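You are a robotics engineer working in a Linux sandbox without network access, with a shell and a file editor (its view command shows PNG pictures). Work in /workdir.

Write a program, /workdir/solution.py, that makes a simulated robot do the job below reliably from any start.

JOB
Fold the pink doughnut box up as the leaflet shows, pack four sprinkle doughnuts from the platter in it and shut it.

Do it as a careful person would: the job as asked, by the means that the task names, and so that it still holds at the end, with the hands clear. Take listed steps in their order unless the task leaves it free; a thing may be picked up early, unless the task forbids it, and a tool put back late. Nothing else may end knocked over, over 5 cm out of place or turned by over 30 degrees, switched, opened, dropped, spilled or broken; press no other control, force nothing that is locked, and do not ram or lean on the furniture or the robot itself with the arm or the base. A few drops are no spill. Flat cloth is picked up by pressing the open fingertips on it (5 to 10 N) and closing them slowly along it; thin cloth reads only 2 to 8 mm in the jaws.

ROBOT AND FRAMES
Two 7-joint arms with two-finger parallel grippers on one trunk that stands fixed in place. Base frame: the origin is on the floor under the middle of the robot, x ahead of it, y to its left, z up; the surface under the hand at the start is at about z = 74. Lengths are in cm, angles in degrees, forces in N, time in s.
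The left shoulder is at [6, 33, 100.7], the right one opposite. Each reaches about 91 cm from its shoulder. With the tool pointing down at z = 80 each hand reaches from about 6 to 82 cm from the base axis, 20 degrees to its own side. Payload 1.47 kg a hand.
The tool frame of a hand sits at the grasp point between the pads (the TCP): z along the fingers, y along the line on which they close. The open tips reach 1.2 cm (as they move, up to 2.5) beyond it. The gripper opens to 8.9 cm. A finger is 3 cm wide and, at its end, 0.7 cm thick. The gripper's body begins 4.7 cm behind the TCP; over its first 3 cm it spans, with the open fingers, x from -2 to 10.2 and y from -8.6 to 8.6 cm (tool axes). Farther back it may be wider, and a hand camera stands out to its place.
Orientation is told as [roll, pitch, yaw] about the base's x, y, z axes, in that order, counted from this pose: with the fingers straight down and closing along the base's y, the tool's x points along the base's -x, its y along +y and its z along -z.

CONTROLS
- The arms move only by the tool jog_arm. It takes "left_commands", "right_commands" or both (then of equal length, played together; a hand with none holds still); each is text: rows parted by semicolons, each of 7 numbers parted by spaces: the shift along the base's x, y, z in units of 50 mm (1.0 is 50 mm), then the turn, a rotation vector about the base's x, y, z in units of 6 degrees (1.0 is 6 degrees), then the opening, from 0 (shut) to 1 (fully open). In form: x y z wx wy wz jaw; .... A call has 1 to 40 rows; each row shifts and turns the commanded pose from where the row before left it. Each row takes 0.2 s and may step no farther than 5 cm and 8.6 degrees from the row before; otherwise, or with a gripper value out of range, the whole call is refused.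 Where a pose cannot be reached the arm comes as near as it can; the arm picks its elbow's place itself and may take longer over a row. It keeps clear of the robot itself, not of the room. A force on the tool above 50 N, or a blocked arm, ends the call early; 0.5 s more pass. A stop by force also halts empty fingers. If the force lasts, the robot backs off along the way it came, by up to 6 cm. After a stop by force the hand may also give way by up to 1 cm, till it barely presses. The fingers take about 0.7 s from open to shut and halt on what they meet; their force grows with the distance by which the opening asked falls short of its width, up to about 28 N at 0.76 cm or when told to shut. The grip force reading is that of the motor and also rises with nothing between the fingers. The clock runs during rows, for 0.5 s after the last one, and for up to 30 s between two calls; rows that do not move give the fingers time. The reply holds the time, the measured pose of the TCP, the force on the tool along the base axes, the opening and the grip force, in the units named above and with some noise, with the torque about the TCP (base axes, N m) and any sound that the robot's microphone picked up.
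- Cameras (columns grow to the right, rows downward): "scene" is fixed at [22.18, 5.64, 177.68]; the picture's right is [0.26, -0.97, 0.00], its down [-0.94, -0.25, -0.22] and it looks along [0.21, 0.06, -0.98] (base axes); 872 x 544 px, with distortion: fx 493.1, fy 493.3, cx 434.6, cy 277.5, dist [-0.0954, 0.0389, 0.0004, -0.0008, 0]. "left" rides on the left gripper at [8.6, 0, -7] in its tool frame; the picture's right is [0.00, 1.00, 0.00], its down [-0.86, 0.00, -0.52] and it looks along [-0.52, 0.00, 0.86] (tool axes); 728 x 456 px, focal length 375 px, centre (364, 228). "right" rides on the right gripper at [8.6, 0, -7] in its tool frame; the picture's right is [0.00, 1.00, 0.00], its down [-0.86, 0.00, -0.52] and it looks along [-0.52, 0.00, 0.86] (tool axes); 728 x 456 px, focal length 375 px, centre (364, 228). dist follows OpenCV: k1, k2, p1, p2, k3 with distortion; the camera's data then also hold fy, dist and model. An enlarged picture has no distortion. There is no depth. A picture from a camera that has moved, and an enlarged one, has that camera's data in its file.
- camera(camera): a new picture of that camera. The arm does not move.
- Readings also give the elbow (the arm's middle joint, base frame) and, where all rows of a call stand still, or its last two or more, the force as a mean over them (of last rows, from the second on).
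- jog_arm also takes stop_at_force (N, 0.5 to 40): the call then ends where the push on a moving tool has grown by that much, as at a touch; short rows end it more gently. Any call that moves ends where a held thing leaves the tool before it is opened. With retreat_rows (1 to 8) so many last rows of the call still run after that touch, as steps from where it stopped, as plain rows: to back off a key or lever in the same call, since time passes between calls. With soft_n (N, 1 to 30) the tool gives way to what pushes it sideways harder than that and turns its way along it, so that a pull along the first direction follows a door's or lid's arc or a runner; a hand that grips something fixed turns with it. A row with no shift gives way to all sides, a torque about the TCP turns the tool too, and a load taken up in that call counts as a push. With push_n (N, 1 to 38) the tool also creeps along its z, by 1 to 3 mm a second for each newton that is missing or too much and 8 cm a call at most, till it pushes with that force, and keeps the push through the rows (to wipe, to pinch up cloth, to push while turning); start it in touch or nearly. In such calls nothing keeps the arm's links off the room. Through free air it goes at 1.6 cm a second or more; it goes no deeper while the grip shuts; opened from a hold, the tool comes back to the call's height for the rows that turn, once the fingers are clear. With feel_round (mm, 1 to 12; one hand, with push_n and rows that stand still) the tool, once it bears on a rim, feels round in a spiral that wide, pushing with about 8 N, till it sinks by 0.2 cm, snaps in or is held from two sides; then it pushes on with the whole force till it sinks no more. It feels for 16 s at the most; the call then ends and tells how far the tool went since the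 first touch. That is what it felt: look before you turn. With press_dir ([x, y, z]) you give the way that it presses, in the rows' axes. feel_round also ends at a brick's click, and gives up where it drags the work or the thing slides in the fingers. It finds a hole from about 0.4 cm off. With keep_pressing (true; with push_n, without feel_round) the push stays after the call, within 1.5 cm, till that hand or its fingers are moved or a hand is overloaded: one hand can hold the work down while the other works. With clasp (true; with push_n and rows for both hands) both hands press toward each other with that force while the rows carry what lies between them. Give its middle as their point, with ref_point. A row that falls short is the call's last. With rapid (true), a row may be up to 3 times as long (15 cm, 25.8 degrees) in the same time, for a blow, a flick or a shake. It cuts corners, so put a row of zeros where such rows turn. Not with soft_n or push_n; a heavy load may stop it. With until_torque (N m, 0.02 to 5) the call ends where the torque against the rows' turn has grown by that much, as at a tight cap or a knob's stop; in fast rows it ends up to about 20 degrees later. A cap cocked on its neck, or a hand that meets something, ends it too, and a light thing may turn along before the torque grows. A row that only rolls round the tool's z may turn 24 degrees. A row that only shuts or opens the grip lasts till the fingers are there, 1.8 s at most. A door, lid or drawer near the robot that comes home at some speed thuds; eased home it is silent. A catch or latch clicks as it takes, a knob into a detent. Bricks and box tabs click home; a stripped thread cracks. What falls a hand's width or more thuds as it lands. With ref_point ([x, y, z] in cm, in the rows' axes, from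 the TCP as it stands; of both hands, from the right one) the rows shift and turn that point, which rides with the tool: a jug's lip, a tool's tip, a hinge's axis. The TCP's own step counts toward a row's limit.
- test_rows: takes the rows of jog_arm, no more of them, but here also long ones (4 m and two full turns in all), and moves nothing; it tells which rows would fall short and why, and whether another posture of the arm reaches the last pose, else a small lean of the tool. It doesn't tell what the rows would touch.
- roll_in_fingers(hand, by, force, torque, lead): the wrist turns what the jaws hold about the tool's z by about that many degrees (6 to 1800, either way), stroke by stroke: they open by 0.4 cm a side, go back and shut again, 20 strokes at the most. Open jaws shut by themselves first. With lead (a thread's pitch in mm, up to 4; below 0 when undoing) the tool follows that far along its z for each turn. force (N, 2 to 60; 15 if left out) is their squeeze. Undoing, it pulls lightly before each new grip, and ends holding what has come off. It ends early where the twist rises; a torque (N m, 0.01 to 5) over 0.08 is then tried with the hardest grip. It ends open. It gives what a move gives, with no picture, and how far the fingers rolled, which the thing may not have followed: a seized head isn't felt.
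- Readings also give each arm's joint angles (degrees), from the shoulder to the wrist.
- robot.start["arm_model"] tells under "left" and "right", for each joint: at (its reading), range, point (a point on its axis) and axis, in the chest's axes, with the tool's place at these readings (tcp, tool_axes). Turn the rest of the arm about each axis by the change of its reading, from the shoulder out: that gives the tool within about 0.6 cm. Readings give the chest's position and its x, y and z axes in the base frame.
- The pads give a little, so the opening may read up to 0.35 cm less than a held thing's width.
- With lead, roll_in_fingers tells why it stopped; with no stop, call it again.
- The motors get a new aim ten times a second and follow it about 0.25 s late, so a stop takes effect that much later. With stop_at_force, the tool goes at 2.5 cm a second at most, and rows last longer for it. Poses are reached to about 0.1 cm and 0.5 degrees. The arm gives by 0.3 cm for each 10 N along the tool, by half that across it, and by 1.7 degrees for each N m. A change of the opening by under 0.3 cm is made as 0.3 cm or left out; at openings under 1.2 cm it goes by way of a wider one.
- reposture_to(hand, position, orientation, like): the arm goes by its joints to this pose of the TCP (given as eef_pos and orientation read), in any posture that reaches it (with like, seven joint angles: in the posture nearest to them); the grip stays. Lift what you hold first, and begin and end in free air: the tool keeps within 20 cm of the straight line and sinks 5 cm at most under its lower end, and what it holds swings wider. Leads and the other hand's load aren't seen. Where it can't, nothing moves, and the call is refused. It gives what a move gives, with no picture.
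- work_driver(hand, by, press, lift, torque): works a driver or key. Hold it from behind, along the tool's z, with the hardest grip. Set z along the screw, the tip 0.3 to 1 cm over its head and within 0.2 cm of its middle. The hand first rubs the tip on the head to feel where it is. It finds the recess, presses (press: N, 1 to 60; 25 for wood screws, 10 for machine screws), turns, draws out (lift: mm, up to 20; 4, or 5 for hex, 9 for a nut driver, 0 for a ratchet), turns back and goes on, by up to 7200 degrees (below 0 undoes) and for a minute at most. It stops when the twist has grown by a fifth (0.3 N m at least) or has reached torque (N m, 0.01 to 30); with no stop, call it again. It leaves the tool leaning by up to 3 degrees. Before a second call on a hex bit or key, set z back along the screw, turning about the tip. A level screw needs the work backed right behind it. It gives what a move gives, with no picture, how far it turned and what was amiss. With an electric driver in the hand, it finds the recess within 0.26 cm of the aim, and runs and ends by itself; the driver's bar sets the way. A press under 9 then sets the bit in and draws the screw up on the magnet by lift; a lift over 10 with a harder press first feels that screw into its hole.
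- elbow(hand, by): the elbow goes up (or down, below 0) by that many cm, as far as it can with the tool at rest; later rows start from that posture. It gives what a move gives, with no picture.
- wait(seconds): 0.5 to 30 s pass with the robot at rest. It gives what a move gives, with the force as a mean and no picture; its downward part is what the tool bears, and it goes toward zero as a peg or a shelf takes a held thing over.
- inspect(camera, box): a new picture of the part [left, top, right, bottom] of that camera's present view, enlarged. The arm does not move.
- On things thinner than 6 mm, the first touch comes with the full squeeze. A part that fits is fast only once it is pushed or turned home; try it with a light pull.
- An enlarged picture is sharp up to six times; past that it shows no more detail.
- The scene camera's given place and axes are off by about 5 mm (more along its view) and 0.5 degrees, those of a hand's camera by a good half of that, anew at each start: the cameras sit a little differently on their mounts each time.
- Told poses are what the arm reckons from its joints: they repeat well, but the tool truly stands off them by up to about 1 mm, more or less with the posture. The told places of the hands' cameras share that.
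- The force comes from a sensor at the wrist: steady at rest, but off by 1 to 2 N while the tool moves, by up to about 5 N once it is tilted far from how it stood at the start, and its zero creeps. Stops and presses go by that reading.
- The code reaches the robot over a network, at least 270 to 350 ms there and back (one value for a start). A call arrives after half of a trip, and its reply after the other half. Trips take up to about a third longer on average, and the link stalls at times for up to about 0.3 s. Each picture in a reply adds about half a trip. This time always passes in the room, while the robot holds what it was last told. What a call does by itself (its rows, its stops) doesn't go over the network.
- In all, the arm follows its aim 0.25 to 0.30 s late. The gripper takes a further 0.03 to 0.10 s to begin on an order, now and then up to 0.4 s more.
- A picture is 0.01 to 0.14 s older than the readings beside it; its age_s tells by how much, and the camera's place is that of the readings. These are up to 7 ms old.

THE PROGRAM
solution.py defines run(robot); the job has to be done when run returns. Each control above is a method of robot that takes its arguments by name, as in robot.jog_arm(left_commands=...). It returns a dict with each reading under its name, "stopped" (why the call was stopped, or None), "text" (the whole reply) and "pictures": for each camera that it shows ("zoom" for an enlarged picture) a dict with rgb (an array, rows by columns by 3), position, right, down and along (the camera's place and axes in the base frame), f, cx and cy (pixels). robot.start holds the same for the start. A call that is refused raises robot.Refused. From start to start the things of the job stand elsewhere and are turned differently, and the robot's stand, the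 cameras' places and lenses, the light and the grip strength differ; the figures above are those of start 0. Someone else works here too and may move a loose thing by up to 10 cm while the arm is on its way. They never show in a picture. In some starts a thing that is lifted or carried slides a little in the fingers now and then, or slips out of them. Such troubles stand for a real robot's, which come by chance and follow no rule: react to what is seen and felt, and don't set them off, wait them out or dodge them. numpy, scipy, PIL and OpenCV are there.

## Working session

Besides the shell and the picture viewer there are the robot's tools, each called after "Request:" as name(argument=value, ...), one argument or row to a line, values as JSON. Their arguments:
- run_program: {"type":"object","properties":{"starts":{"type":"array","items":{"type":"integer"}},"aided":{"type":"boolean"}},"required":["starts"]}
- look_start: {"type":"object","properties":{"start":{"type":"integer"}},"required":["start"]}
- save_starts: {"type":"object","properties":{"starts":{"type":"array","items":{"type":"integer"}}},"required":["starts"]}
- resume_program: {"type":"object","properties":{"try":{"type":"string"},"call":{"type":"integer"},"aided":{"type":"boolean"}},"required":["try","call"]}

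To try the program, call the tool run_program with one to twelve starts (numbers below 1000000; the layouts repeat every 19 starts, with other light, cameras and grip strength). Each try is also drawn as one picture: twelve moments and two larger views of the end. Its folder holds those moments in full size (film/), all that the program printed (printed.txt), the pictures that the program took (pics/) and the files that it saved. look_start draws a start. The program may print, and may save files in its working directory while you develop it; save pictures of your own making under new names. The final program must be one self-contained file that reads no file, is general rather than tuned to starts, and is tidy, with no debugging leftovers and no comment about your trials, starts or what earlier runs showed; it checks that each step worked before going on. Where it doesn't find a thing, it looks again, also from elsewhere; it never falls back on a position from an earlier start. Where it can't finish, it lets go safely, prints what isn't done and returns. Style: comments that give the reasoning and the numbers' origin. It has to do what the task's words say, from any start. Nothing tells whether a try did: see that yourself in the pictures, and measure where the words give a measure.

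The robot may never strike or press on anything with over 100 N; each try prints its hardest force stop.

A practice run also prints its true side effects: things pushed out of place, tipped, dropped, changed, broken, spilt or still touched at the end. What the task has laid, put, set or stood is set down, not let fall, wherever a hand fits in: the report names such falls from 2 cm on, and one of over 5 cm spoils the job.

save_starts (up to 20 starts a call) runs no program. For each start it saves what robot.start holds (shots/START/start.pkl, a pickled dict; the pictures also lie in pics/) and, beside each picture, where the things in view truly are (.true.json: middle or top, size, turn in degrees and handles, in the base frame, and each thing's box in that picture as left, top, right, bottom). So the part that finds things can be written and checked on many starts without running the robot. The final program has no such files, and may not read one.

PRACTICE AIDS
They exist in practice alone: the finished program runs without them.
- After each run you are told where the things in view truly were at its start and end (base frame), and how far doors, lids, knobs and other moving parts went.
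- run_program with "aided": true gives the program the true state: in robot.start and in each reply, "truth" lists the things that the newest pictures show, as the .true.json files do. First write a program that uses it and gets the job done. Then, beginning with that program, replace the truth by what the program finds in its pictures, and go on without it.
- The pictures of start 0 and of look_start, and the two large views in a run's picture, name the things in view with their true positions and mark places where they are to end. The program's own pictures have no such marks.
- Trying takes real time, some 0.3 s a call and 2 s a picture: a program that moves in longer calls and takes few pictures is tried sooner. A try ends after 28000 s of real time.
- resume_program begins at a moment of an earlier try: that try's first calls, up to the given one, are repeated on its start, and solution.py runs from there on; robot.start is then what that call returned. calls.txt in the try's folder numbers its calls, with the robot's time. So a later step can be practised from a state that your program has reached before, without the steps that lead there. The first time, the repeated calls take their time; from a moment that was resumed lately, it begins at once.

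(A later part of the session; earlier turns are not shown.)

```bash
cd /workdir; ls runs | tail -8; wc prog/*.py
```

```text
051_start7
052_start3
053_start3
054_start3
055_start3
056_start12
056_start4
056_start8
   43   254  1621 prog/a_head.py
  181  1250  9541 prog/b_arms.py
  124   781  6031 prog/c_model.py
  278  1693 14250 prog/d_vision.py
   97   840  5995 prog/e_plan.py
  658  4113 35571 prog/f_job.py
 1381  8931 73009 total
```

```bash
cd /workdir; cat prog/a_head.py prog/b_arms.py prog/c_model.py
```

```text
"""Fold the pink doughnut box, pack four doughnuts into it and shut it.

The blank lies on the table and is first slid to a place that both arms reach.  One hand then
holds it down while the other bends each flap with its shut fingers, in the leaflet's order.
Card springs back, so flaps are bent far beyond where they are to stay.  Between the steps both
hand cameras look straight down, and a jointed model of the box is fitted to the edges of its pink
faces: that gives the box's place and every flap's angle, and so tells whether a step worked.

Lengths are in cm, angles in degrees, forces in N.  The box's own frame has its origin on the table
under the middle of its floor, v toward the lid, u to the right of v (away from the robot), z up.
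"""
from collections import namedtuple
from contextlib import suppress

import cv2
import numpy as np
from scipy.spatial.transform import Rotation

TABLE = 74.0
UP = np.array([0.0, 0.0, 1.0])
HANDS = ("left", "right")


class Snag(Exception):
    """Something did not go as planned; the step is begun again from a fresh look."""


class Slip(Snag):
    """The robot felt something leave its fingers."""


def rot(axis, degrees):
    axis = np.eye(3)["xyz".index(axis)] if isinstance(axis, str) else np.asarray(axis, float)
    return Rotation.from_rotvec(axis / np.linalg.norm(axis) * degrees, degrees=True).as_matrix()


def cos_sin(degrees):
    return np.cos(np.radians(degrees)), np.sin(np.radians(degrees))


def ramp(value, start, end):
    """0 up to start, 1 from end on, and straight in between."""
    return float(np.clip((value - start) / (end - start), 0, 1))


# ----------------------------------------------------------------------------------- the arms

DOWN = np.diag([-1.0, 1.0, -1.0])      # the tool's axes at orientation [0, 0, 0]
FULL_OPENING = 8.88
TIP = np.array([0, 0, 2.44])           # the end of the shut fingers, in the tool's frame
PAD = 0.62                             # a pad's thickness; it is 3 cm wide
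CAMERA = np.array([8.6, 0, -7.0])
CAMERA_TILT = 31                       # the angle between the camera's view and the fingers
# Corners of the shut pads and of the bars behind them, counted from the tip.
FINGERS = np.array([(a * x, b * y, z) for a in (-1, 1) for b in (-1, 1)
                    for x, y, z in ((1.5, PAD, -0.24), (1.5, PAD, -3.44), (0.8, 1.27, -0.94), (0.8, 1.27, -3.44))])
SHOULDER = {"left": np.array([6, 33, 100.7]), "right": np.array([6, -33, 100.7])}
# Each hand's yaw is counted in one full turn from here, which keeps its last joint off its ends.
YAW_FROM = {"left": -35.0, "right": -305.0}
# How the arm yields to a push, fitted to its readings: N cm per radian in each joint, and on top
# of that cm per N in all directions.
JOINT_STIFFNESS = np.array([9, 12, 10, 8, 5, 8, 3]) * 1e4
TOOL_GIVE = 0.023

# One point of a hand's way.  What is None stays as it is; step is the most cm per 0.2 s row.
Aim = namedtuple("Aim", "position axes opening step", defaults=(None, None, None, None))
PAUSE = [Aim()]


def tool(yaw, lean_u=0, lean_v=0):
    """Fingers down, turned by yaw (0: camera toward the robot), the wrist leaning toward +u, +v."""
    return rot("x", -lean_v) @ rot("y", lean_u) @ rot("z", yaw) @ DOWN


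def tip_at(opening):
    """The middle between the fingertips, which swing on links of 5.5 cm as they open."""
    return np.array([0, 0, np.sqrt(5.5 ** 2 - (opening / 2 - 0.893) ** 2) - 2.987])


def lowest_corner(axes):
    """The point of the shut tip that meets a level surface first."""
    return TIP - np.array([1.35, PAD, 0]) * np.clip(axes[2] / 0.05, -1, 1)


def overreach(hand, tips, axes):
    """By how many cm the wrist would be too far from its shoulder, or too near, for these tips.

    The wrist lies 27 cm behind the tip and 7.6 cm off the tool's axis.  The arm is straight with
    it 65 cm from the shoulder and fully folded at 16; some cm are kept from both."""
    wrist = tips - 27 * axes[:, 2] - SHOULDER[hand]
    along = wrist @ axes[:, 2]
    span = np.hypot(np.sqrt((wrist ** 2).sum(-1) - along ** 2) - 7.6, along)
    return np.maximum(0, np.maximum(span - 62, 21 - span))


def eased(hand, tips, axes, most):
    """The axes, leant toward or away from the shoulder as little as brings all tips within reach."""
    pivot = np.cross(UP, np.mean(tips, 0) - SHOULDER[hand])
    leant = [rot(pivot, lean) @ axes for lean in sorted(range(-most, most + 1, 2), key=abs)]
    return min(leant, key=lambda option: overreach(hand, tips, option).max())


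def split_turn(hand, axes):
    """The tool's lean (a level rotation vector) and its yaw; ways are straight in these three."""
    pivot = np.cross(axes[:, 2], UP)
    lean = pivot / (np.linalg.norm(pivot) + 1e-12) * np.degrees(np.arccos(np.clip(-axes[2, 2], -1, 1)))
    level = Rotation.from_rotvec(-lean, degrees=True).as_matrix() @ axes @ DOWN
    yaw = np.degrees(np.arctan2(level[1, 0], level[0, 0]))
    return np.array([lean[0], lean[1], (yaw - YAW_FROM[hand]) % 360 + YAW_FROM[hand]])


def join_turn(turn):
    return Rotation.from_rotvec([turn[0], turn[1], 0], degrees=True).as_matrix() @ tool(turn[2])


class Arms:
    """Turns ways of absolute poses into the robot's relative rows, and keeps its readings."""

    def __init__(self, robot):
        self.robot, self.reply, self.clicks = robot, robot.start, 0
        self.opening = {hand: robot.start[hand + "_gripper_width"] for hand in HANDS}
        self.aim = {hand: self.pose(hand) for hand in HANDS}

    def pose(self, hand):
        turn = Rotation.from_euler("xyz", self.reply[hand + "_orientation"], degrees=True)
        return np.array(self.reply[hand + "_eef_pos"], float), turn.as_matrix() @ DOWN

    def point(self, hand, on_tool=TIP):
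        position, axes = self.pose(hand)
        return position + axes @ on_tool

    def force(self, hand):
        return np.array(self.reply[hand + "_contact_force"], float)

    def give(self, hand, on_tool):
        """How far the aim must lie beyond this point of the tool for each N that it is to exert."""
        model, start = self.robot.start["arm_model"][hand], self.robot.start
        R, t = np.transpose(start["chest axes"]), np.array(start["chest position"], float)
        point, slopes = self.point(hand, on_tool), []
        for at, now, pivot, axis in zip(model["at"], self.reply[hand + "_joint angles"], model["point"], model["axis"]):
            slopes.append(np.cross(R @ axis, point - (R @ pivot + t)))
            Q = rot(axis, now - at)
            R, t = R @ Q, t + R @ (pivot - Q @ pivot)
        slopes = np.transpose(slopes)
        return slopes / JOINT_STIFFNESS @ slopes.T + TOOL_GIVE * np.eye(3)

    def rows(self, hand, way, step):
        """The way in rows of (position, axes, opening), none turning by more than 8 degrees."""
        (position, axes), opening, rows = self.aim[hand], self.opening[hand], []
        for aim in way:
            goal = position if aim.position is None else np.asarray(aim.position, float)
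            first, last = (split_turn(hand, a) for a in (axes, axes if aim.axes is None else aim.axes))
            opening = opening if aim.opening is None else aim.opening
            turn = np.linalg.norm(last - first) + 0.3 * np.linalg.norm((last - first)[:2])
            count = int(max(np.linalg.norm(goal - position) / (aim.step or step), turn / 8) - 1e-6) + 1
            rows += [(position + (goal - position) * k, join_turn(first + (last - first) * k), opening)
                     for k in np.arange(1, count + 1) / count]
            position, axes = rows[-1][:2]
        return rows

    def move(self, ways, step=3.0, **options):
        """Lead the hands along their ways, together.  Returns whether the call stopped at a touch
        that was asked for; any other stop is a Snag."""
        rows = {hand: self.rows(hand, way, step) for hand, way in ways.items()}
        count = max(map(len, rows.values()))
        for first in range(0, count, 40):
            commands = {}
            for hand, own in rows.items():
                lines = []
                for position, axes, opening in (own + own[-1:] * count)[first:min(first + 40, count)]:
                    turn = Rotation.from_matrix(axes @ self.aim[hand][1].T).as_rotvec(degrees=True)
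                    numbers = (*(position - self.aim[hand][0]) / 5, *turn / 6, min(1, opening / FULL_OPENING))
                    lines.append(" ".join("%.5f" % n for n in numbers))
                    self.aim[hand], self.opening[hand] = (position, axes), opening
                commands[hand + "_commands"] = ";".join(lines)
            try:
                self.reply = self.robot.jog_arm(**commands, **options)
            except self.robot.Refused as refusal:
                self.settle(rows)
                raise Snag(str(refusal)) from None
            text, stopped = self.reply["text"], self.reply["stopped"]
            self.clicks += sum(line.count("click") for line in text.split("\n") if line.startswith("heard"))
            short = [line for line in text.split("\n") if "out of reach" in line]
            if stopped or short or "push_n" in options:
                self.settle(HANDS if stopped else rows)
            if stopped and "stop_at_force" in options and "changed" in str(stopped):
                return True
            if stopped or short:
                raise (Slip if "left the tool" in str(stopped) else Snag)(stopped or short[0])
        return False

    def settle(self, hands):
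        """After a stop the robot goes on from where the hands are, not from where they were sent."""
        for hand in hands:
            self.aim[hand] = self.pose(hand)

    def touch(self, hand, goal, force):
        """Creep toward the goal till the tool meets something; returns whether it did."""
        return self.move({hand: [goal]}, step=0.2, stop_at_force=force)

    def lower(self, goals):
        """Go down where the way should be clear.  6 N is above what moving adds to the reading."""
        if self.move({hand: [goal] for hand, goal in goals.items()}, step=0.5, stop_at_force=6):
            raise Snag("something is in the way of the fingers")

    def rise(self, heights):
        """Lift the tips straight up to these heights above the table; gently, as they may be pressing."""
        ways = {}
        for hand, height in heights.items():
            position, below = self.pose(hand)[0], TABLE + height - self.point(hand)[2]
            if below > 0.5:
                ways[hand] = [Aim(position + 0.2 * UP, step=0.6), Aim(position + below * UP)]
        if ways:
            self.move(ways)

    def take_posture(self, hand, aim):
        """Go to the aim with the elbow up and the last joint in the middle of what the job needs."""
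        orientation = Rotation.from_matrix(aim.axes @ DOWN).as_euler("xyz", degrees=True)
        try:
            self.reply = self.robot.reposture_to(hand=hand, position=aim.position.tolist(),
                                                 orientation=orientation.tolist(), like=[0, -5, 0, 100, 0, 75, -90])
        except self.robot.Refused as refusal:
            raise Snag(str(refusal)) from None
        self.settle([hand])


# ------------------------------------------------------------------------------------ the box

# The blank's measures, taken from pictures of it lying flat.  Creases lie at half the thickness.
CARD = 0.31
SIDE_U, SIDE_EDGE = 7.65, 12.77
EAR_V, EAR_END = 7.82, 13.78
WALL_V, WALL = 8.15, 5.11              # the front and back walls' creases, and their height
WALL_TOP, INNER_EDGE = 0.66, 18.95
LID_U, LID_LENGTH = 7.28, 15.3
WING_EDGE, TUCK = 11.52, 4.35
LID_V = WALL_V + WALL
TUCK_V = LID_V + LID_LENGTH
SIDES = {1: "far", -1: "near"}         # by the sign of u


def blank_panels():
    """name: (the panel that it hangs on, its convex outline, which begins with its crease)."""
    def across(v0, u0, v1, u1):
        return [(-u0, v0), (u0, v0), (u1, v1), (-u1, v1)]
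    inner = LID_V + WALL_TOP
    panels = {
        "floor": (None, across(-WALL_V, SIDE_U, WALL_V, SIDE_U)),
        "front wall": ("floor", across(-WALL_V, 7.83, -LID_V, 7.83)),
        "wall top": ("front wall", across(-LID_V, 7.83, -inner, 7.83)),
        "inner wall": ("wall top", across(-inner, 7.4, -INNER_EDGE, 7.1)),
        "back wall": ("floor", across(WALL_V, SIDE_U, LID_V, SIDE_U)),
        "lid": ("back wall", across(LID_V, LID_U, TUCK_V, LID_U)),
        "tuck": ("lid", across(TUCK_V, 6.7, TUCK_V + TUCK, 5.55)),
    }
    side = [(SIDE_U, EAR_V), (SIDE_U, -EAR_V), (SIDE_EDGE, -EAR_V), (SIDE_EDGE, EAR_V)]
    ear = [(7.98, EAR_V), (12.58, EAR_V), (12.58, 11.7), (11.5, EAR_END), (7.98, EAR_END)]
    wing = [(LID_U, 28.0), (LID_U, 13.95), (8.1, 14.1), (9.0, 14.7), (9.9, 15.7), (10.8, 17.1),
            (WING_EDGE, 18.7), (WING_EDGE, 26.3)]
    for su, at in SIDES.items():
        panels[at + " side"] = ("floor", np.multiply(side, (su, 1)))
        panels[at + " back ear"] = (at + " side", np.multiply(ear, (su, 1)))
        panels[at + " front ear"] = (at + " side", np.multiply(ear, (su, -1)))
        panels[at + " wing"] = ("lid", np.multiply(wing, (su, 1)))
    return {name: (parent, np.array(outline, float)) for name, (parent, outline) in panels.items()}


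class Panel:
    """One flat piece of the blank as a convex slab, in the coordinates of the flat blank."""

    def __init__(self, name, panels):
        self.parent, outline = panels[name]
        self.corners = np.c_[outline, np.full(len(outline), CARD / 2)]
        steps = np.roll(self.corners, -1, 0) - self.corners
        lengths = np.linalg.norm(steps, axis=1)
        along = steps / lengths[:, None]
        sense = np.sign(np.cross(along[0], along[1])[2])
        self.axis = sense * along[0]                    # a positive turn about it folds upward
        outward = sense * np.cross(along, UP)
        self.normals = np.vstack([UP, -UP, outward])
        self.offsets = np.r_[CARD, 0, (outward * self.corners).sum(1)]
        # Faces and creases are pink; a cut edge shows the board's white and black flutes.
        creases = [outline[0]] + [o[0] for parent, o in panels.values() if parent == name]
        creased = (np.abs(outward[:, :2] @ np.transpose(creases) - self.offsets[2:, None]) < 0.01).any(1)
        self.pink = np.r_[True, True, creased & (np.arange(len(outline)) == 0 if len(creases) == 1 else True)]
        # Points every 0.5 cm along the rims of both faces, for finding edges in pictures.
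        rim = [(corner + t * d + dz * UP, d) for corner, d, length in zip(self.corners, along, lengths)
               for t in np.linspace(0.3, length - 0.3, max(1, int(length / 0.5))) for dz in (-CARD / 2, CARD / 2)]
        self.rim, self.rim_along = np.array(rim).transpose(1, 0, 2)


PANELS = {name: Panel(name, blank_panels()) for name in blank_panels()}
RIM_PANEL = np.concatenate([np.full(len(p.rim), i) for i, p in enumerate(PANELS.values())])


def family(name):
    """The panel and all that hang on it."""
    return [name] + [kin for child, panel in PANELS.items() if panel.parent == name for kin in family(child)]


class Carton:
    """Where the box is (x, y, yaw) and how far each crease is bent."""

    def __init__(self, place, bends=None):
        self.place = np.array(place, float)
        self.bends = {name: 0.0 for name in PANELS} | dict(bends or {})
        self.origin, self.axes = np.array([*self.place[:2], TABLE]), rot("z", self.place[2])

    def bent(self, bends):
        return Carton(self.place, self.bends | bends)

    def moved(self, place):
        return Carton(place, self.bends)

    def to_base(self, points):
        return self.origin + np.asarray(points, float) @ self.axes.T

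    def to_box(self, points):
        return (np.asarray(points, float) - self.origin) @ self.axes

    def frames(self):
        """For each panel (R, t): its point p of the flat blank is now at R p + t."""
        frames = {None: (self.axes, self.origin)}
        for name, panel in PANELS.items():
            R, t = frames[panel.parent]
            Q = rot(panel.axis, self.bends[name])
            frames[name] = (R @ Q, t + R @ (panel.corners[0] - Q @ panel.corners[0]))
        del frames[None]
        return frames

    def rim(self):
        return np.vstack([PANELS[name].rim @ R.T + t for name, (R, t) in self.frames().items()])

    def rim_along(self):
        return np.vstack([PANELS[name].rim_along @ R.T for name, (R, _) in self.frames().items()])

    def cast(self, eye, rays):
        """How far each ray gets before it meets the box, and whether it meets pink there."""
        depth, pink = np.full(len(rays), np.inf), np.zeros(len(rays), bool)
        for name, (R, t) in self.frames().items():
            panel = PANELS[name]
            slope = rays @ (R @ panel.normals.T) + 1e-12
            reach = (panel.offsets - panel.normals @ (R.T @ (eye - t))) / slope
            entering = np.where(slope < 0, reach, -np.inf)
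            enter, leave = entering.max(1), np.where(slope > 0, reach, np.inf).min(1)
            first = (enter < leave) & (enter > 0) & (enter < depth)
            depth[first], pink[first] = enter[first], panel.pink[entering[first].argmax(1)]
        return depth, pink
```

```bash
cd /workdir; cat prog/e_plan.py
```

```text
# ----------------------------------------------------------------- where the hands and box stand

# A hand's place on the box: the spot (u, v) of its tip and its axes, both in the box's frame.  The
# two hands lean away from each other and turn their cameras away from each other's fingers.
Post = namedtuple("Post", "hand spot axes")
# A flat flap: a point of its crease, the worker at its free edge, and the hand that holds the blank
# in line with the worker's push so that it does not turn.
Flap = namedtuple("Flap", "crease worker holder")
FLAPS = {
    "far side": Flap((SIDE_U, 0), Post("left", (SIDE_EDGE, 0), tool(90, 0, 20)),
                     Post("right", (-4, 0), tool(-90, -22, -12))),
    "near side": Flap((-SIDE_U, 0), Post("right", (-SIDE_EDGE, 0), tool(-90, 0, -20)),
                      Post("left", (4, 0), tool(180, 8, 15))),
    "front wall": Flap((-4.2, -WALL_V), Post("right", (-4.2, -19.15), tool(-180, -10)),     # by a tab's end
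                       Post("left", (0, 4), tool(270, 0, 15))),
    "far wing": Flap((LID_U, 21), Post("left", (WING_EDGE, 21), tool(270, 0, 15)),
                     Post("right", (-2.5, 21), tool(-20, -8, -25))),
    "near wing": Flap((-LID_U, 21), Post("right", (-WING_EDGE, 21), tool(-90, 0, -20)),
                      Post("left", (2.5, 21), tool(180, 8, 15))),
    "tuck": Flap((0, TUCK_V), Post("left", (0, TUCK_V + TUCK), tool(180)),
                 Post("right", (0, 18), tool(-160, 0, -25))),
}
# For the ears at each end of the sides: the sign of v, the worker and the holder.
EARS = {"back": (1, Post("left", (0, 12), tool(90, 0, 5)), Post("right", (0, -13), tool(-90, 0, -20))),
        "front": (-1, Post("right", (0, -9), tool(-90, 0, -5)), Post("left", (0, 18), tool(90, 0, 20)))}
WALL_HOLDER, WALL_HEIGHT = Post("right", (0, -7.75), tool(-180, 0, -35)), WALL + CARD
# The doughnuts' places, 1.5 cm apart, each with the yaw at which the open fingers fit beside it.
SLOTS = [((3.15, 3.3), -135), ((-3.15, 3.3), -45), ((3.15, -3.0), -45), ((-3.15, -3.0), -135)]
EASE = 12                              # the lean that a hand may add for reach, where leaning does no harm

# What the box's place must allow: these flaps, and these further posts with their cm of slack
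# (the wrist comes 5.5 cm nearer with the full added lean).
Stage = namedtuple("Stage", "flaps posts")
TRAY_STAGE = Stage(("far side", "near side", "front wall"),
                   [(worker._replace(spot=(u, worker.spot[1])), 5.5) for _, worker, _ in EARS.values() for u in (-12, 12)])
LID_STAGE = Stage(("far wing", "near wing", "tuck"), [(Post("right", spot, tool(0)), 0) for spot, _ in SLOTS])


def placed(places, spots):
    """Where these spots (u, v) of the box lie with the box at each of the places (x, y, yaw)."""
    places, spots = np.asarray(places, float)[..., None, :], np.asarray(spots, float)
    c, s = cos_sin(places[..., 2])
    x = places[..., 0] + c * spots[:, 0] - s * spots[:, 1]
    y = places[..., 1] + s * spots[:, 0] + c * spots[:, 1]
    return np.stack([x, y, np.full_like(x, TABLE)], -1)


def awkwardness(places, carton, room, stage):
    """The sum of the squares of the cm by which each place lacks room or reach for the stage."""
    outline = carton.to_box(carton.rim()[::6])[:, :2]
    fingers, posts = [], list(stage.posts)
    for flap in (FLAPS[name] for name in stage.flaps):
        outward = np.sign(np.subtract(flap.worker.spot, flap.crease))
        fingers += [flap.worker.spot + 2.3 * outward + k * outward[::-1] for k in (-3, 0, 3)]
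        posts += [(flap.worker, 0), (flap.holder, 4)]
    fingers = placed(places, fingers)
    lacks = [2.0 - room.clearance(placed(places, outline)).min(-1), 1.5 - room.clearance(fingers).min(-1),
             room.edge + 0.5 - fingers[..., 0].min(-1)]
    lacks += [overreach(post.hand, placed(places, [post.spot])[:, 0], post.axes) - slack for post, slack in posts]
    return (np.maximum(0, lacks) ** 2).sum(0)


def best_place(carton, room, stage):
    """The nearest place that suits the stage.  Beyond 8 degrees of yaw the wrists run out of turn."""
    places = np.stack(np.meshgrid(np.arange(36, 62), np.arange(-10, 38), np.arange(-8, 9, 4)), -1).reshape(-1, 3)
    places = np.vstack([places, (*carton.place[:2], np.clip(carton.place[2], -8, 8))])
    distance = np.linalg.norm((places - carton.place) * (1, 1, 0.2), axis=1)
    return places[(awkwardness(places, carton, room, stage) + 0.04 * distance).argmin()]


def slide_path(carton, room, goal):
    """Places on a way to the goal that keeps the box off other things: two legs with the best bend."""
    outline = carton.to_box(carton.rim()[::6])[:, :2]
    shifts = np.stack(np.meshgrid(np.arange(-12, 13, 3), np.arange(-12, 13, 3), (-0.5, 0, 0.5)), -1).reshape(-1, 1, 3)
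    bend = (carton.place + goal) / 2 + shifts * (1, 1, goal[2] - carton.place[2])
    k = np.linspace(0, 1, 11)[1:, None]
    paths = np.concatenate([carton.place + k * (bend - carton.place), bend + k * (goal - bend)], 1)
    lack = np.maximum(0, 1.0 - room.clearance(placed(paths, outline)).min(-1))
    overhang = np.maximum(0, room.edge + 6 - paths[..., 0])
    cost = (lack ** 2 + overhang ** 2).sum(1) + 0.1 * np.linalg.norm(shifts[:, 0], axis=1)
    return paths[cost.argmin()]


def grasp_yaw(spot, others, carton):
    """The right hand's yaw at which its open fingers best clear other doughnuts and the box's walls.

    Over this range of yaws the camera stays on the robot's side, away from the leaflet."""
    fingers = np.array([(x, side * y, 0) for side in (-1, 1) for x, y in ((-1.5, 3.5), (0, 4.1), (1.5, 3.5), (0, 2.9))])

    def cost(yaw):
        points = np.r_[spot, TABLE] + fingers @ tool(yaw).T
        gaps = [np.abs((np.abs(carton.to_box(points)[:, :2]) - 7.7).max(1)).min() - 0.3]
        gaps += [np.linalg.norm(points[:, :2] - other, axis=1).min() - DOUGHNUT_RADIUS for other in others]
        return max(0, 1.2 - min(gaps)) + 0.001 * abs(yaw + 70)
    return min(range(-150, 1, 15), key=cost)
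```

```bash
cd /workdir; sed -n 1,330p prog/f_job.py
```

```text
# ------------------------------------------------------------------------------------ the job

BODY_CLEAR = 13                        # tips at this height pass over the tray, the platter and the flaps
LID_CLEAR = 24                         # and at this one over the raised lid
# Pairs of places for the cameras that show the whole work area in spite of the fingers.
SURVEY = [{"left": (46, 54, 119), "right": (46, 0, 119)}, {"left": (46, 30, 119), "right": (46, -28, 119)}]
# A crease that was bent to some angle springs back to 0.6 of it, less 8 degrees.
KEPT_SHARE = 0.6


class Bench:
    """The two arms, what they know of the box, and the moves that all steps have in common."""

    def __init__(self, robot):
        self.robot, self.arms = robot, Arms(robot)
        self.mounts = {hand: np.zeros(6) for hand in HANDS}
        self.wood = {}
        self.headroom = {hand: BODY_CLEAR for hand in HANDS}
        self.carton = self.room = None
        self.doughnuts = []

    def aim(self, point, axes, on_tool=TIP, **more):
        """The pose that puts this point of the tool at this point of the box's frame."""
        axes = self.carton.axes @ axes
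        return Aim(self.carton.to_base(point) - axes @ on_tool, axes, **more)

    def force(self, hand):
        return self.arms.force(hand) @ self.carton.axes

    def give(self, hand, on_tool):
        return self.carton.axes.T @ self.arms.give(hand, on_tool) @ self.carton.axes

    def eased(self, post, spots=None, most=EASE):
        """The post, leant as far as it takes to reach its spot, or all of these, from above."""
        tips = self.carton.to_base([(*spot, z) for spot in spots or [post.spot] for z in (0, BODY_CLEAR)])
        return post._replace(axes=self.carton.axes.T @ eased(post.hand, tips, self.carton.axes @ post.axes, most))

    def view(self, hand):
        view = View(hand, self.robot.camera(camera=hand)["pictures"][hand], self.wood.get(hand))
        self.wood[hand] = view.wood
        return view.mount(self.mounts[hand])

    def raise_cameras(self, eyes, yaw=0):
        """Put the cameras at these places, looking straight down, the fingers outward."""
        ways = {}
        for hand, eye in eyes.items():
            axes = tool(yaw + (90 if hand == "left" else -90)) @ rot("y", CAMERA_TILT)
            ways[hand] = [Aim(eye - axes @ CAMERA, axes, 0)] + PAUSE * 2
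        self.arms.move(ways, step=4)

    def views_from(self, eyes, yaw=0):
        self.raise_cameras(eyes, yaw)
        return [self.view(hand) for hand in eyes]

    def part(self):
        """Lift the hands clear of the box and draw each back to its own end, where it can turn."""
        self.arms.rise(self.headroom)
        if self.carton:
            ways = {}
            for hand, sign, limit in (("left", 1, 22), ("right", -1, 8)):
                back = limit - sign * self.carton.to_box(self.arms.point(hand))[1]
                if back > 1 and abs(self.carton.place[2]) < 20:
                    ways[hand] = [Aim(self.arms.aim[hand][0] + sign * back * self.carton.axes[:, 1])]
            if ways:
                self.arms.move(ways, step=4)

    def survey(self, loose=()):
        """Find the box, the doughnuts and the free table afresh, wherever they are."""
        self.part()
        for lower_by in (0, 6, 3):
            views = [view for eyes in SURVEY for view in
                     self.views_from({hand: np.subtract(eye, (lower_by, 0, 0)) for hand, eye in eyes.items()})]
            bends = self.carton.bends if self.carton else {}
            yaws = self.carton.place[2] + np.arange(-40, 41, 4) if any(bends.values()) else range(-180, 180, 4)
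            carton = measure(views, search_carton(views, bends, yaws), loose)
            if not any(bends.values()):
                carton = fit_mounts(views, carton)[0]
            if agreement(views, carton, within=4) > 0.5:
                self.carton, self.room, self.doughnuts = carton, Room(views, carton), find_doughnuts(views)
                return
        raise Snag("the box is not to be seen")

    def look(self, loose=()):
        """Measure the box from above its lid and its tray; returns the two views."""
        self.part()
        for _ in range(2):
            eyes = {hand: self.carton.to_base((0, v, max(28, self.headroom[hand] + 12)))
                    for hand, v in (("left", 20), ("right", -4))}
            views = self.views_from(eyes, self.carton.place[2])
            carton = measure(views, self.carton, loose)
            if agreement(views, carton) > 0.5:
                self.carton = carton
                return views
            self.survey(loose)
        raise Snag("the box does not look as it should")

    def make_sure(self, views):
        """Someone may have moved the box since it was measured."""
        seen = fit_carton(views, self.carton)
        shift = np.linalg.norm((seen.place - self.carton.place) * (1, 1, 0.25))
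        if shift > 0.7 or agreement(views, seen, within=4) < 0.45:
            raise Snag("the box is not where it was")

    def approach(self, *posts):
        """From the look: turn the hands while they are apart, then bring them over their posts."""
        apart, over = {}, {}
        for hand, (u, v), axes in posts:
            height = self.headroom[hand]
            apart[hand] = [self.aim((u, max(v, 22) if hand == "left" else min(v, -8), height + 2), axes)]
            over[hand] = [self.aim((u, v, height), axes)] + PAUSE * 2
        self.arms.move(apart, step=4)
        self.arms.move(over, step=4)
        self.make_sure([self.view(hand) for hand in HANDS])

    def hover(self, post, height=CARD):
        return self.aim((*post.spot, height + 0.9), post.axes, lowest_corner(post.axes))

    def hold(self, post, force, pull=(0, 0), height=CARD):
        """From the hover, press the fingertip on the card.  The aim lies beyond it by what the arm
        gives; about four fifths of the force arrive, the rest goes into the finger's own play."""
        corner, point = lowest_corner(post.axes), np.array([*post.spot, height])
        before, give = self.force(post.hand), self.give(post.hand, corner)
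        way = [self.aim(point, post.axes, corner), self.aim(point + give @ (*pull, -force), post.axes, corner)]
        self.arms.move({post.hand: way + PAUSE * 2}, step=0.6)
        if (self.force(post.hand) - before)[2] < 0.3 * force:
            raise Snag("the holding finger does not bear on the box")

    def take_hold(self, post, force, height=CARD):
        self.arms.lower({post.hand: self.hover(post, height)})
        self.hold(post, force, height=height)

    def expect(self, bends):
        self.carton = self.carton.bent(bends)

    def until(self, shortfall, act, watch, what, tries=4, slack=5):
        """Act and look till nothing is lacking; shortfall() tells how many degrees still are."""
        for _ in range(tries):
            if shortfall() <= 0:
                return
            try:
                act()
            except Snag as snag:
                print(f"{what}: {snag}; looking again")
            self.look(watch)
        if shortfall() > slack:
            raise Snag(what + " does not stay as it should")


class Stroke:
    """A shut finger that lifts a flat flap by its edge and carries it round its crease."""

    def __init__(self, bench, flap, lean_back):
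        self.bench, self.arms, self.lean_back = bench, bench.arms, lean_back
        self.hand, self.axes = flap.worker.hand, flap.worker.axes
        self.crease = np.array([*flap.crease, CARD / 2])
        span = np.array([*flap.worker.spot, CARD / 2]) - self.crease
        self.length = np.linalg.norm(span)
        self.outward = span / self.length
        # The lowest corner of the pad that faces the flap.
        self.corner = np.array([lowest_corner(self.axes)[0], -PAD * np.sign(self.outward @ self.axes[:, 1]), TIP[2]])
        self.start = (self.crease + (self.length + 0.8) * self.outward) * (1, 1, 0)
        self.level, self.give, self.idle = 0, np.zeros((3, 3)), np.zeros(3)

    def at(self, angle, radius, push=0, bend=0):
        """The finger under the flap at this angle and this far from the crease, pushing toward the
        crease and bending with so many N.  Past upright it leans back, to stay off the flap's face."""
        c, s = cos_sin(angle)
        along, normal = c * self.outward + s * UP, c * UP - s * self.outward
        point = self.crease + radius * along - CARD / 2 * normal + self.level * max(c, 0) * UP
        axes = rot(np.cross(self.outward, UP), -self.lean_back * ramp(angle, 100, 150)) @ self.axes
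        return self.bench.aim(point + self.give @ (bend * normal - push * along), axes, self.corner)

    def move(self, way, step=3.0):
        self.arms.move({self.hand: way}, step)

    def push(self):
        return (self.bench.force(self.hand) - self.idle) @ self.outward

    def above_start(self, height):
        return self.bench.aim(self.start + height * UP, self.axes, self.corner)

    def touch_down(self):
        """Feel for the table beside the edge: the finger must get lower than the card's 3 mm."""
        self.idle = self.bench.force(self.hand)
        if not self.arms.touch(self.hand, self.above_start(-0.5), 2):
            raise Snag("no table beside the flap")
        self.level = self.arms.point(self.hand, self.corner)[2] - TABLE
        self.give = self.bench.give(self.hand, self.corner)

    def press_edge(self, push):
        """Slide in along the table, bearing on it lest the finger ride up onto the card."""
        self.move([self.at(0, radius, bend=-2.5) for radius in (self.length + 0.6, self.length - 0.1)]
                  + [self.at(0, self.length, push, -2)] + PAUSE * 3, step=0.25)
        return self.push() > 0.25 * push

    def feel_edge(self, push):
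        """Count the stroke from where the edge is felt."""
        for _ in range(3):
            if self.press_edge(push):
                felt = self.bench.carton.to_box(self.arms.point(self.hand, self.corner))
                self.crease += ((felt - self.crease) @ self.outward - self.length) * self.outward
                return
            self.crease -= 0.2 * self.outward
        raise Snag("the flap's edge is not to be felt")

    def lift(self, push):
        """Friction alone lifts the edge, and only in steps of 3 mm.  A first small lift leaves the
        edge just off the table, so that the finger gets a better hold for the second."""
        def lift_by(heights, push):
            angles = np.degrees(np.divide(heights, self.length))
            self.move([self.at(a, self.length, push, min(CREASE_MOMENT, 1.2 * a) / self.length) for a in angles] + PAUSE)
            return angles[-1]

        def back_down(angle):
            self.move([self.at(angle, self.length + 1), self.above_start(0.8), self.above_start(0.2)._replace(step=0.3)])
        self.feel_edge(0.6 * push)
        back_down(lift_by((0, 0.15, 0.3, 0.5, 0.8, 1.1), 0.8 * push))
        for _ in range(4):
            self.press_edge(push)
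            angle = lift_by([0, 0.15, *np.arange(0.35, 0.5 * self.length, 0.3)], push)
            if self.push() > 0.2 * push:
                return
            back_down(angle)
        raise Snag("the flap slips off the finger")

    def carry(self, first, top, push):
        """Swing the flap on; as it gets steep the push fades and the finger slides onto its face."""
        angles = [*np.arange(first, top - 1, 10), top]
        self.move([self.at(a, self.length - 0.7 * ramp(a, 30, 70), push * (1 - ramp(a, 30, 70)),
                           CREASE_MOMENT / self.length) for a in angles] + PAUSE * 2)

    def leave(self, top):
        """Come back with the flap as it springs up, and go on level: lower down, the bar behind the
        pad would hook the flap's edge."""
        way = [self.at(a, self.length - 0.7) for a in np.linspace(top, 95, 6)]
        self.move(way + [Aim(way[-1].position + self.bench.carton.axes @ (4.5 * self.outward))])


CREASE_MOMENT = 22                     # N cm that bend a crease of this card


class Job(Bench):
    def find_blank(self):
        """Shut the fingers, bring both arms into one known posture and survey the table."""
        homes = {hand: Aim(np.array([42, y, 108.0]), tool(0), 0) for hand, y in (("left", 22), ("right", -24))}
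        self.arms.move({hand: [home] for hand, home in homes.items()})
        for hand, home in homes.items():
            self.arms.take_posture(hand, home)
        self.survey()

    def make_room(self, stage):
        """Slide the box to where the hands have room and reach for the stage."""
        for _ in range(5):
            goal = best_place(self.carton, self.room, stage)
            now, there = awkwardness([self.carton.place, goal], self.carton, self.room, stage)
            near = np.linalg.norm((goal - self.carton.place) * (1, 1, 0.3)) < 1.2
            if abs(self.carton.place[2]) < 10 and (near or now < there + 0.8):
                return
            try:
                self.slide(slide_path(self.carton, self.room, goal))
            except Snag as snag:
                print(f"sliding the box: {snag}; looking again")
            self.survey()
        if abs(self.carton.place[2]) > 15:
            raise Snag("the box does not follow the fingers")

    def slide(self, path):
        """Two fingertips on the floor panel, 5 cm apart so that they can turn it.  Rubber grips card
        better than card grips wood, so a light push takes the box along."""
        hand, axes, tip = "left", tool(180), tip_at(5)
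        spot = min(((u, 2) for u in (0, 2, -2, 4, -4)), key=lambda spot: overreach(
            hand, placed([self.carton.place, *path], [spot])[:, 0], axes).max())
        self.arms.move({hand: [self.aim((*spot, 18), axes, tip, opening=5)] + PAUSE * 2}, step=4)
        self.make_sure([self.view(hand)])
        self.arms.lower({hand: self.aim((*spot, 1.2), axes, tip)})
        if not self.arms.touch(hand, self.aim((*spot, -0.3), axes, tip), 2):
            raise Snag("no box under the fingers")
        height = self.arms.aim[hand][0][2] - TABLE
        way = [Aim(Carton(place).to_base((*spot, height)), Carton(place).axes @ axes) for place in path]
        last = way[-1].position - way[-4].position     # the fingers give by 0.7 cm before the box follows
        way.append(Aim(way[-1].position + 0.7 * last / (np.linalg.norm(last) + 0.01)))
        self.arms.move({hand: PAUSE * 8 + way + PAUSE * 2}, step=0.8, push_n=6)
        self.carton = self.carton.moved(path[-1])

    def calibrate(self):
        """See the blank from four sides with each camera, to learn how the camera sits on its hand."""
        views = self.views_from({hand: self.carton.to_base((0, v, 28)) for hand, v in (("left", 20), ("right", -4))},
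                                self.carton.place[2])
        for hand, other, stops in (("left", "right", ((90, 3), (180, 10), (270, 15))),
                                   ("right", "left", ((-90, 3), (-180, 0), (-265, -7)))):
            self.raise_cameras({other: np.array(SURVEY[other == "right"][other])})
            for yaw, v in stops:
                post = self.eased(Post(hand, (0, v), tool(yaw)), most=26)
                self.arms.move({hand: [self.aim((*post.spot, 16), post.axes)] + PAUSE * 2}, step=4)
                views.append(self.view(hand))
        carton, mounts = fit_mounts(views, fit_carton(views, self.carton))
        if agreement(views, carton) < 0.7:
            raise Snag("the views of the blank do not agree")
        self.carton, self.mounts = carton, mounts

    def begin_flap(self, name, push, hold, lean_back=15):
        """Hold the blank and get the finger under the flap; returns the stroke and its angle so far."""
        flap, angle = FLAPS[name], self.carton.bends[name]
        stroke, holder = Stroke(self, flap, lean_back), self.eased(flap.holder)
        self.approach(flap.worker._replace(spot=stroke.start[:2]), holder)
        self.arms.lower({holder.hand: self.hover(holder), stroke.hand: stroke.above_start(0.5)})
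        stroke.touch_down()                # first, since a stop at a touch slackens the other hand
        self.hold(holder, hold, 3 * stroke.outward[:2])
        if angle < 12:
            stroke.lift(push)
        return stroke, 40 if angle < 12 else max(0, angle - 30)

    def fold_flap(self, name, top, least):
        """Bend the flap to the top angle, and farther if it then stands at less than the least."""
        tops = []

        def act():
            angle = self.carton.bends[name]
            aimed = min(182, tops[-1] + (least + 3 - angle) / KEPT_SHARE) if tops and angle > 45 else top
            stroke, first = self.begin_flap(name, push=15, hold=32)
            stroke.carry(first, aimed, push=15)
            tops.append(aimed)
            self.expect({name: least + 4} | {ear: -35 for ear in family(name)[1:]})
            stroke.leave(aimed)
        self.until(lambda: least - self.carton.bends[name], act, family(name), "the " + name)

    def fold_sides(self):
        """The ears meet the flat walls and bend outward on the way, which is undone next."""
```

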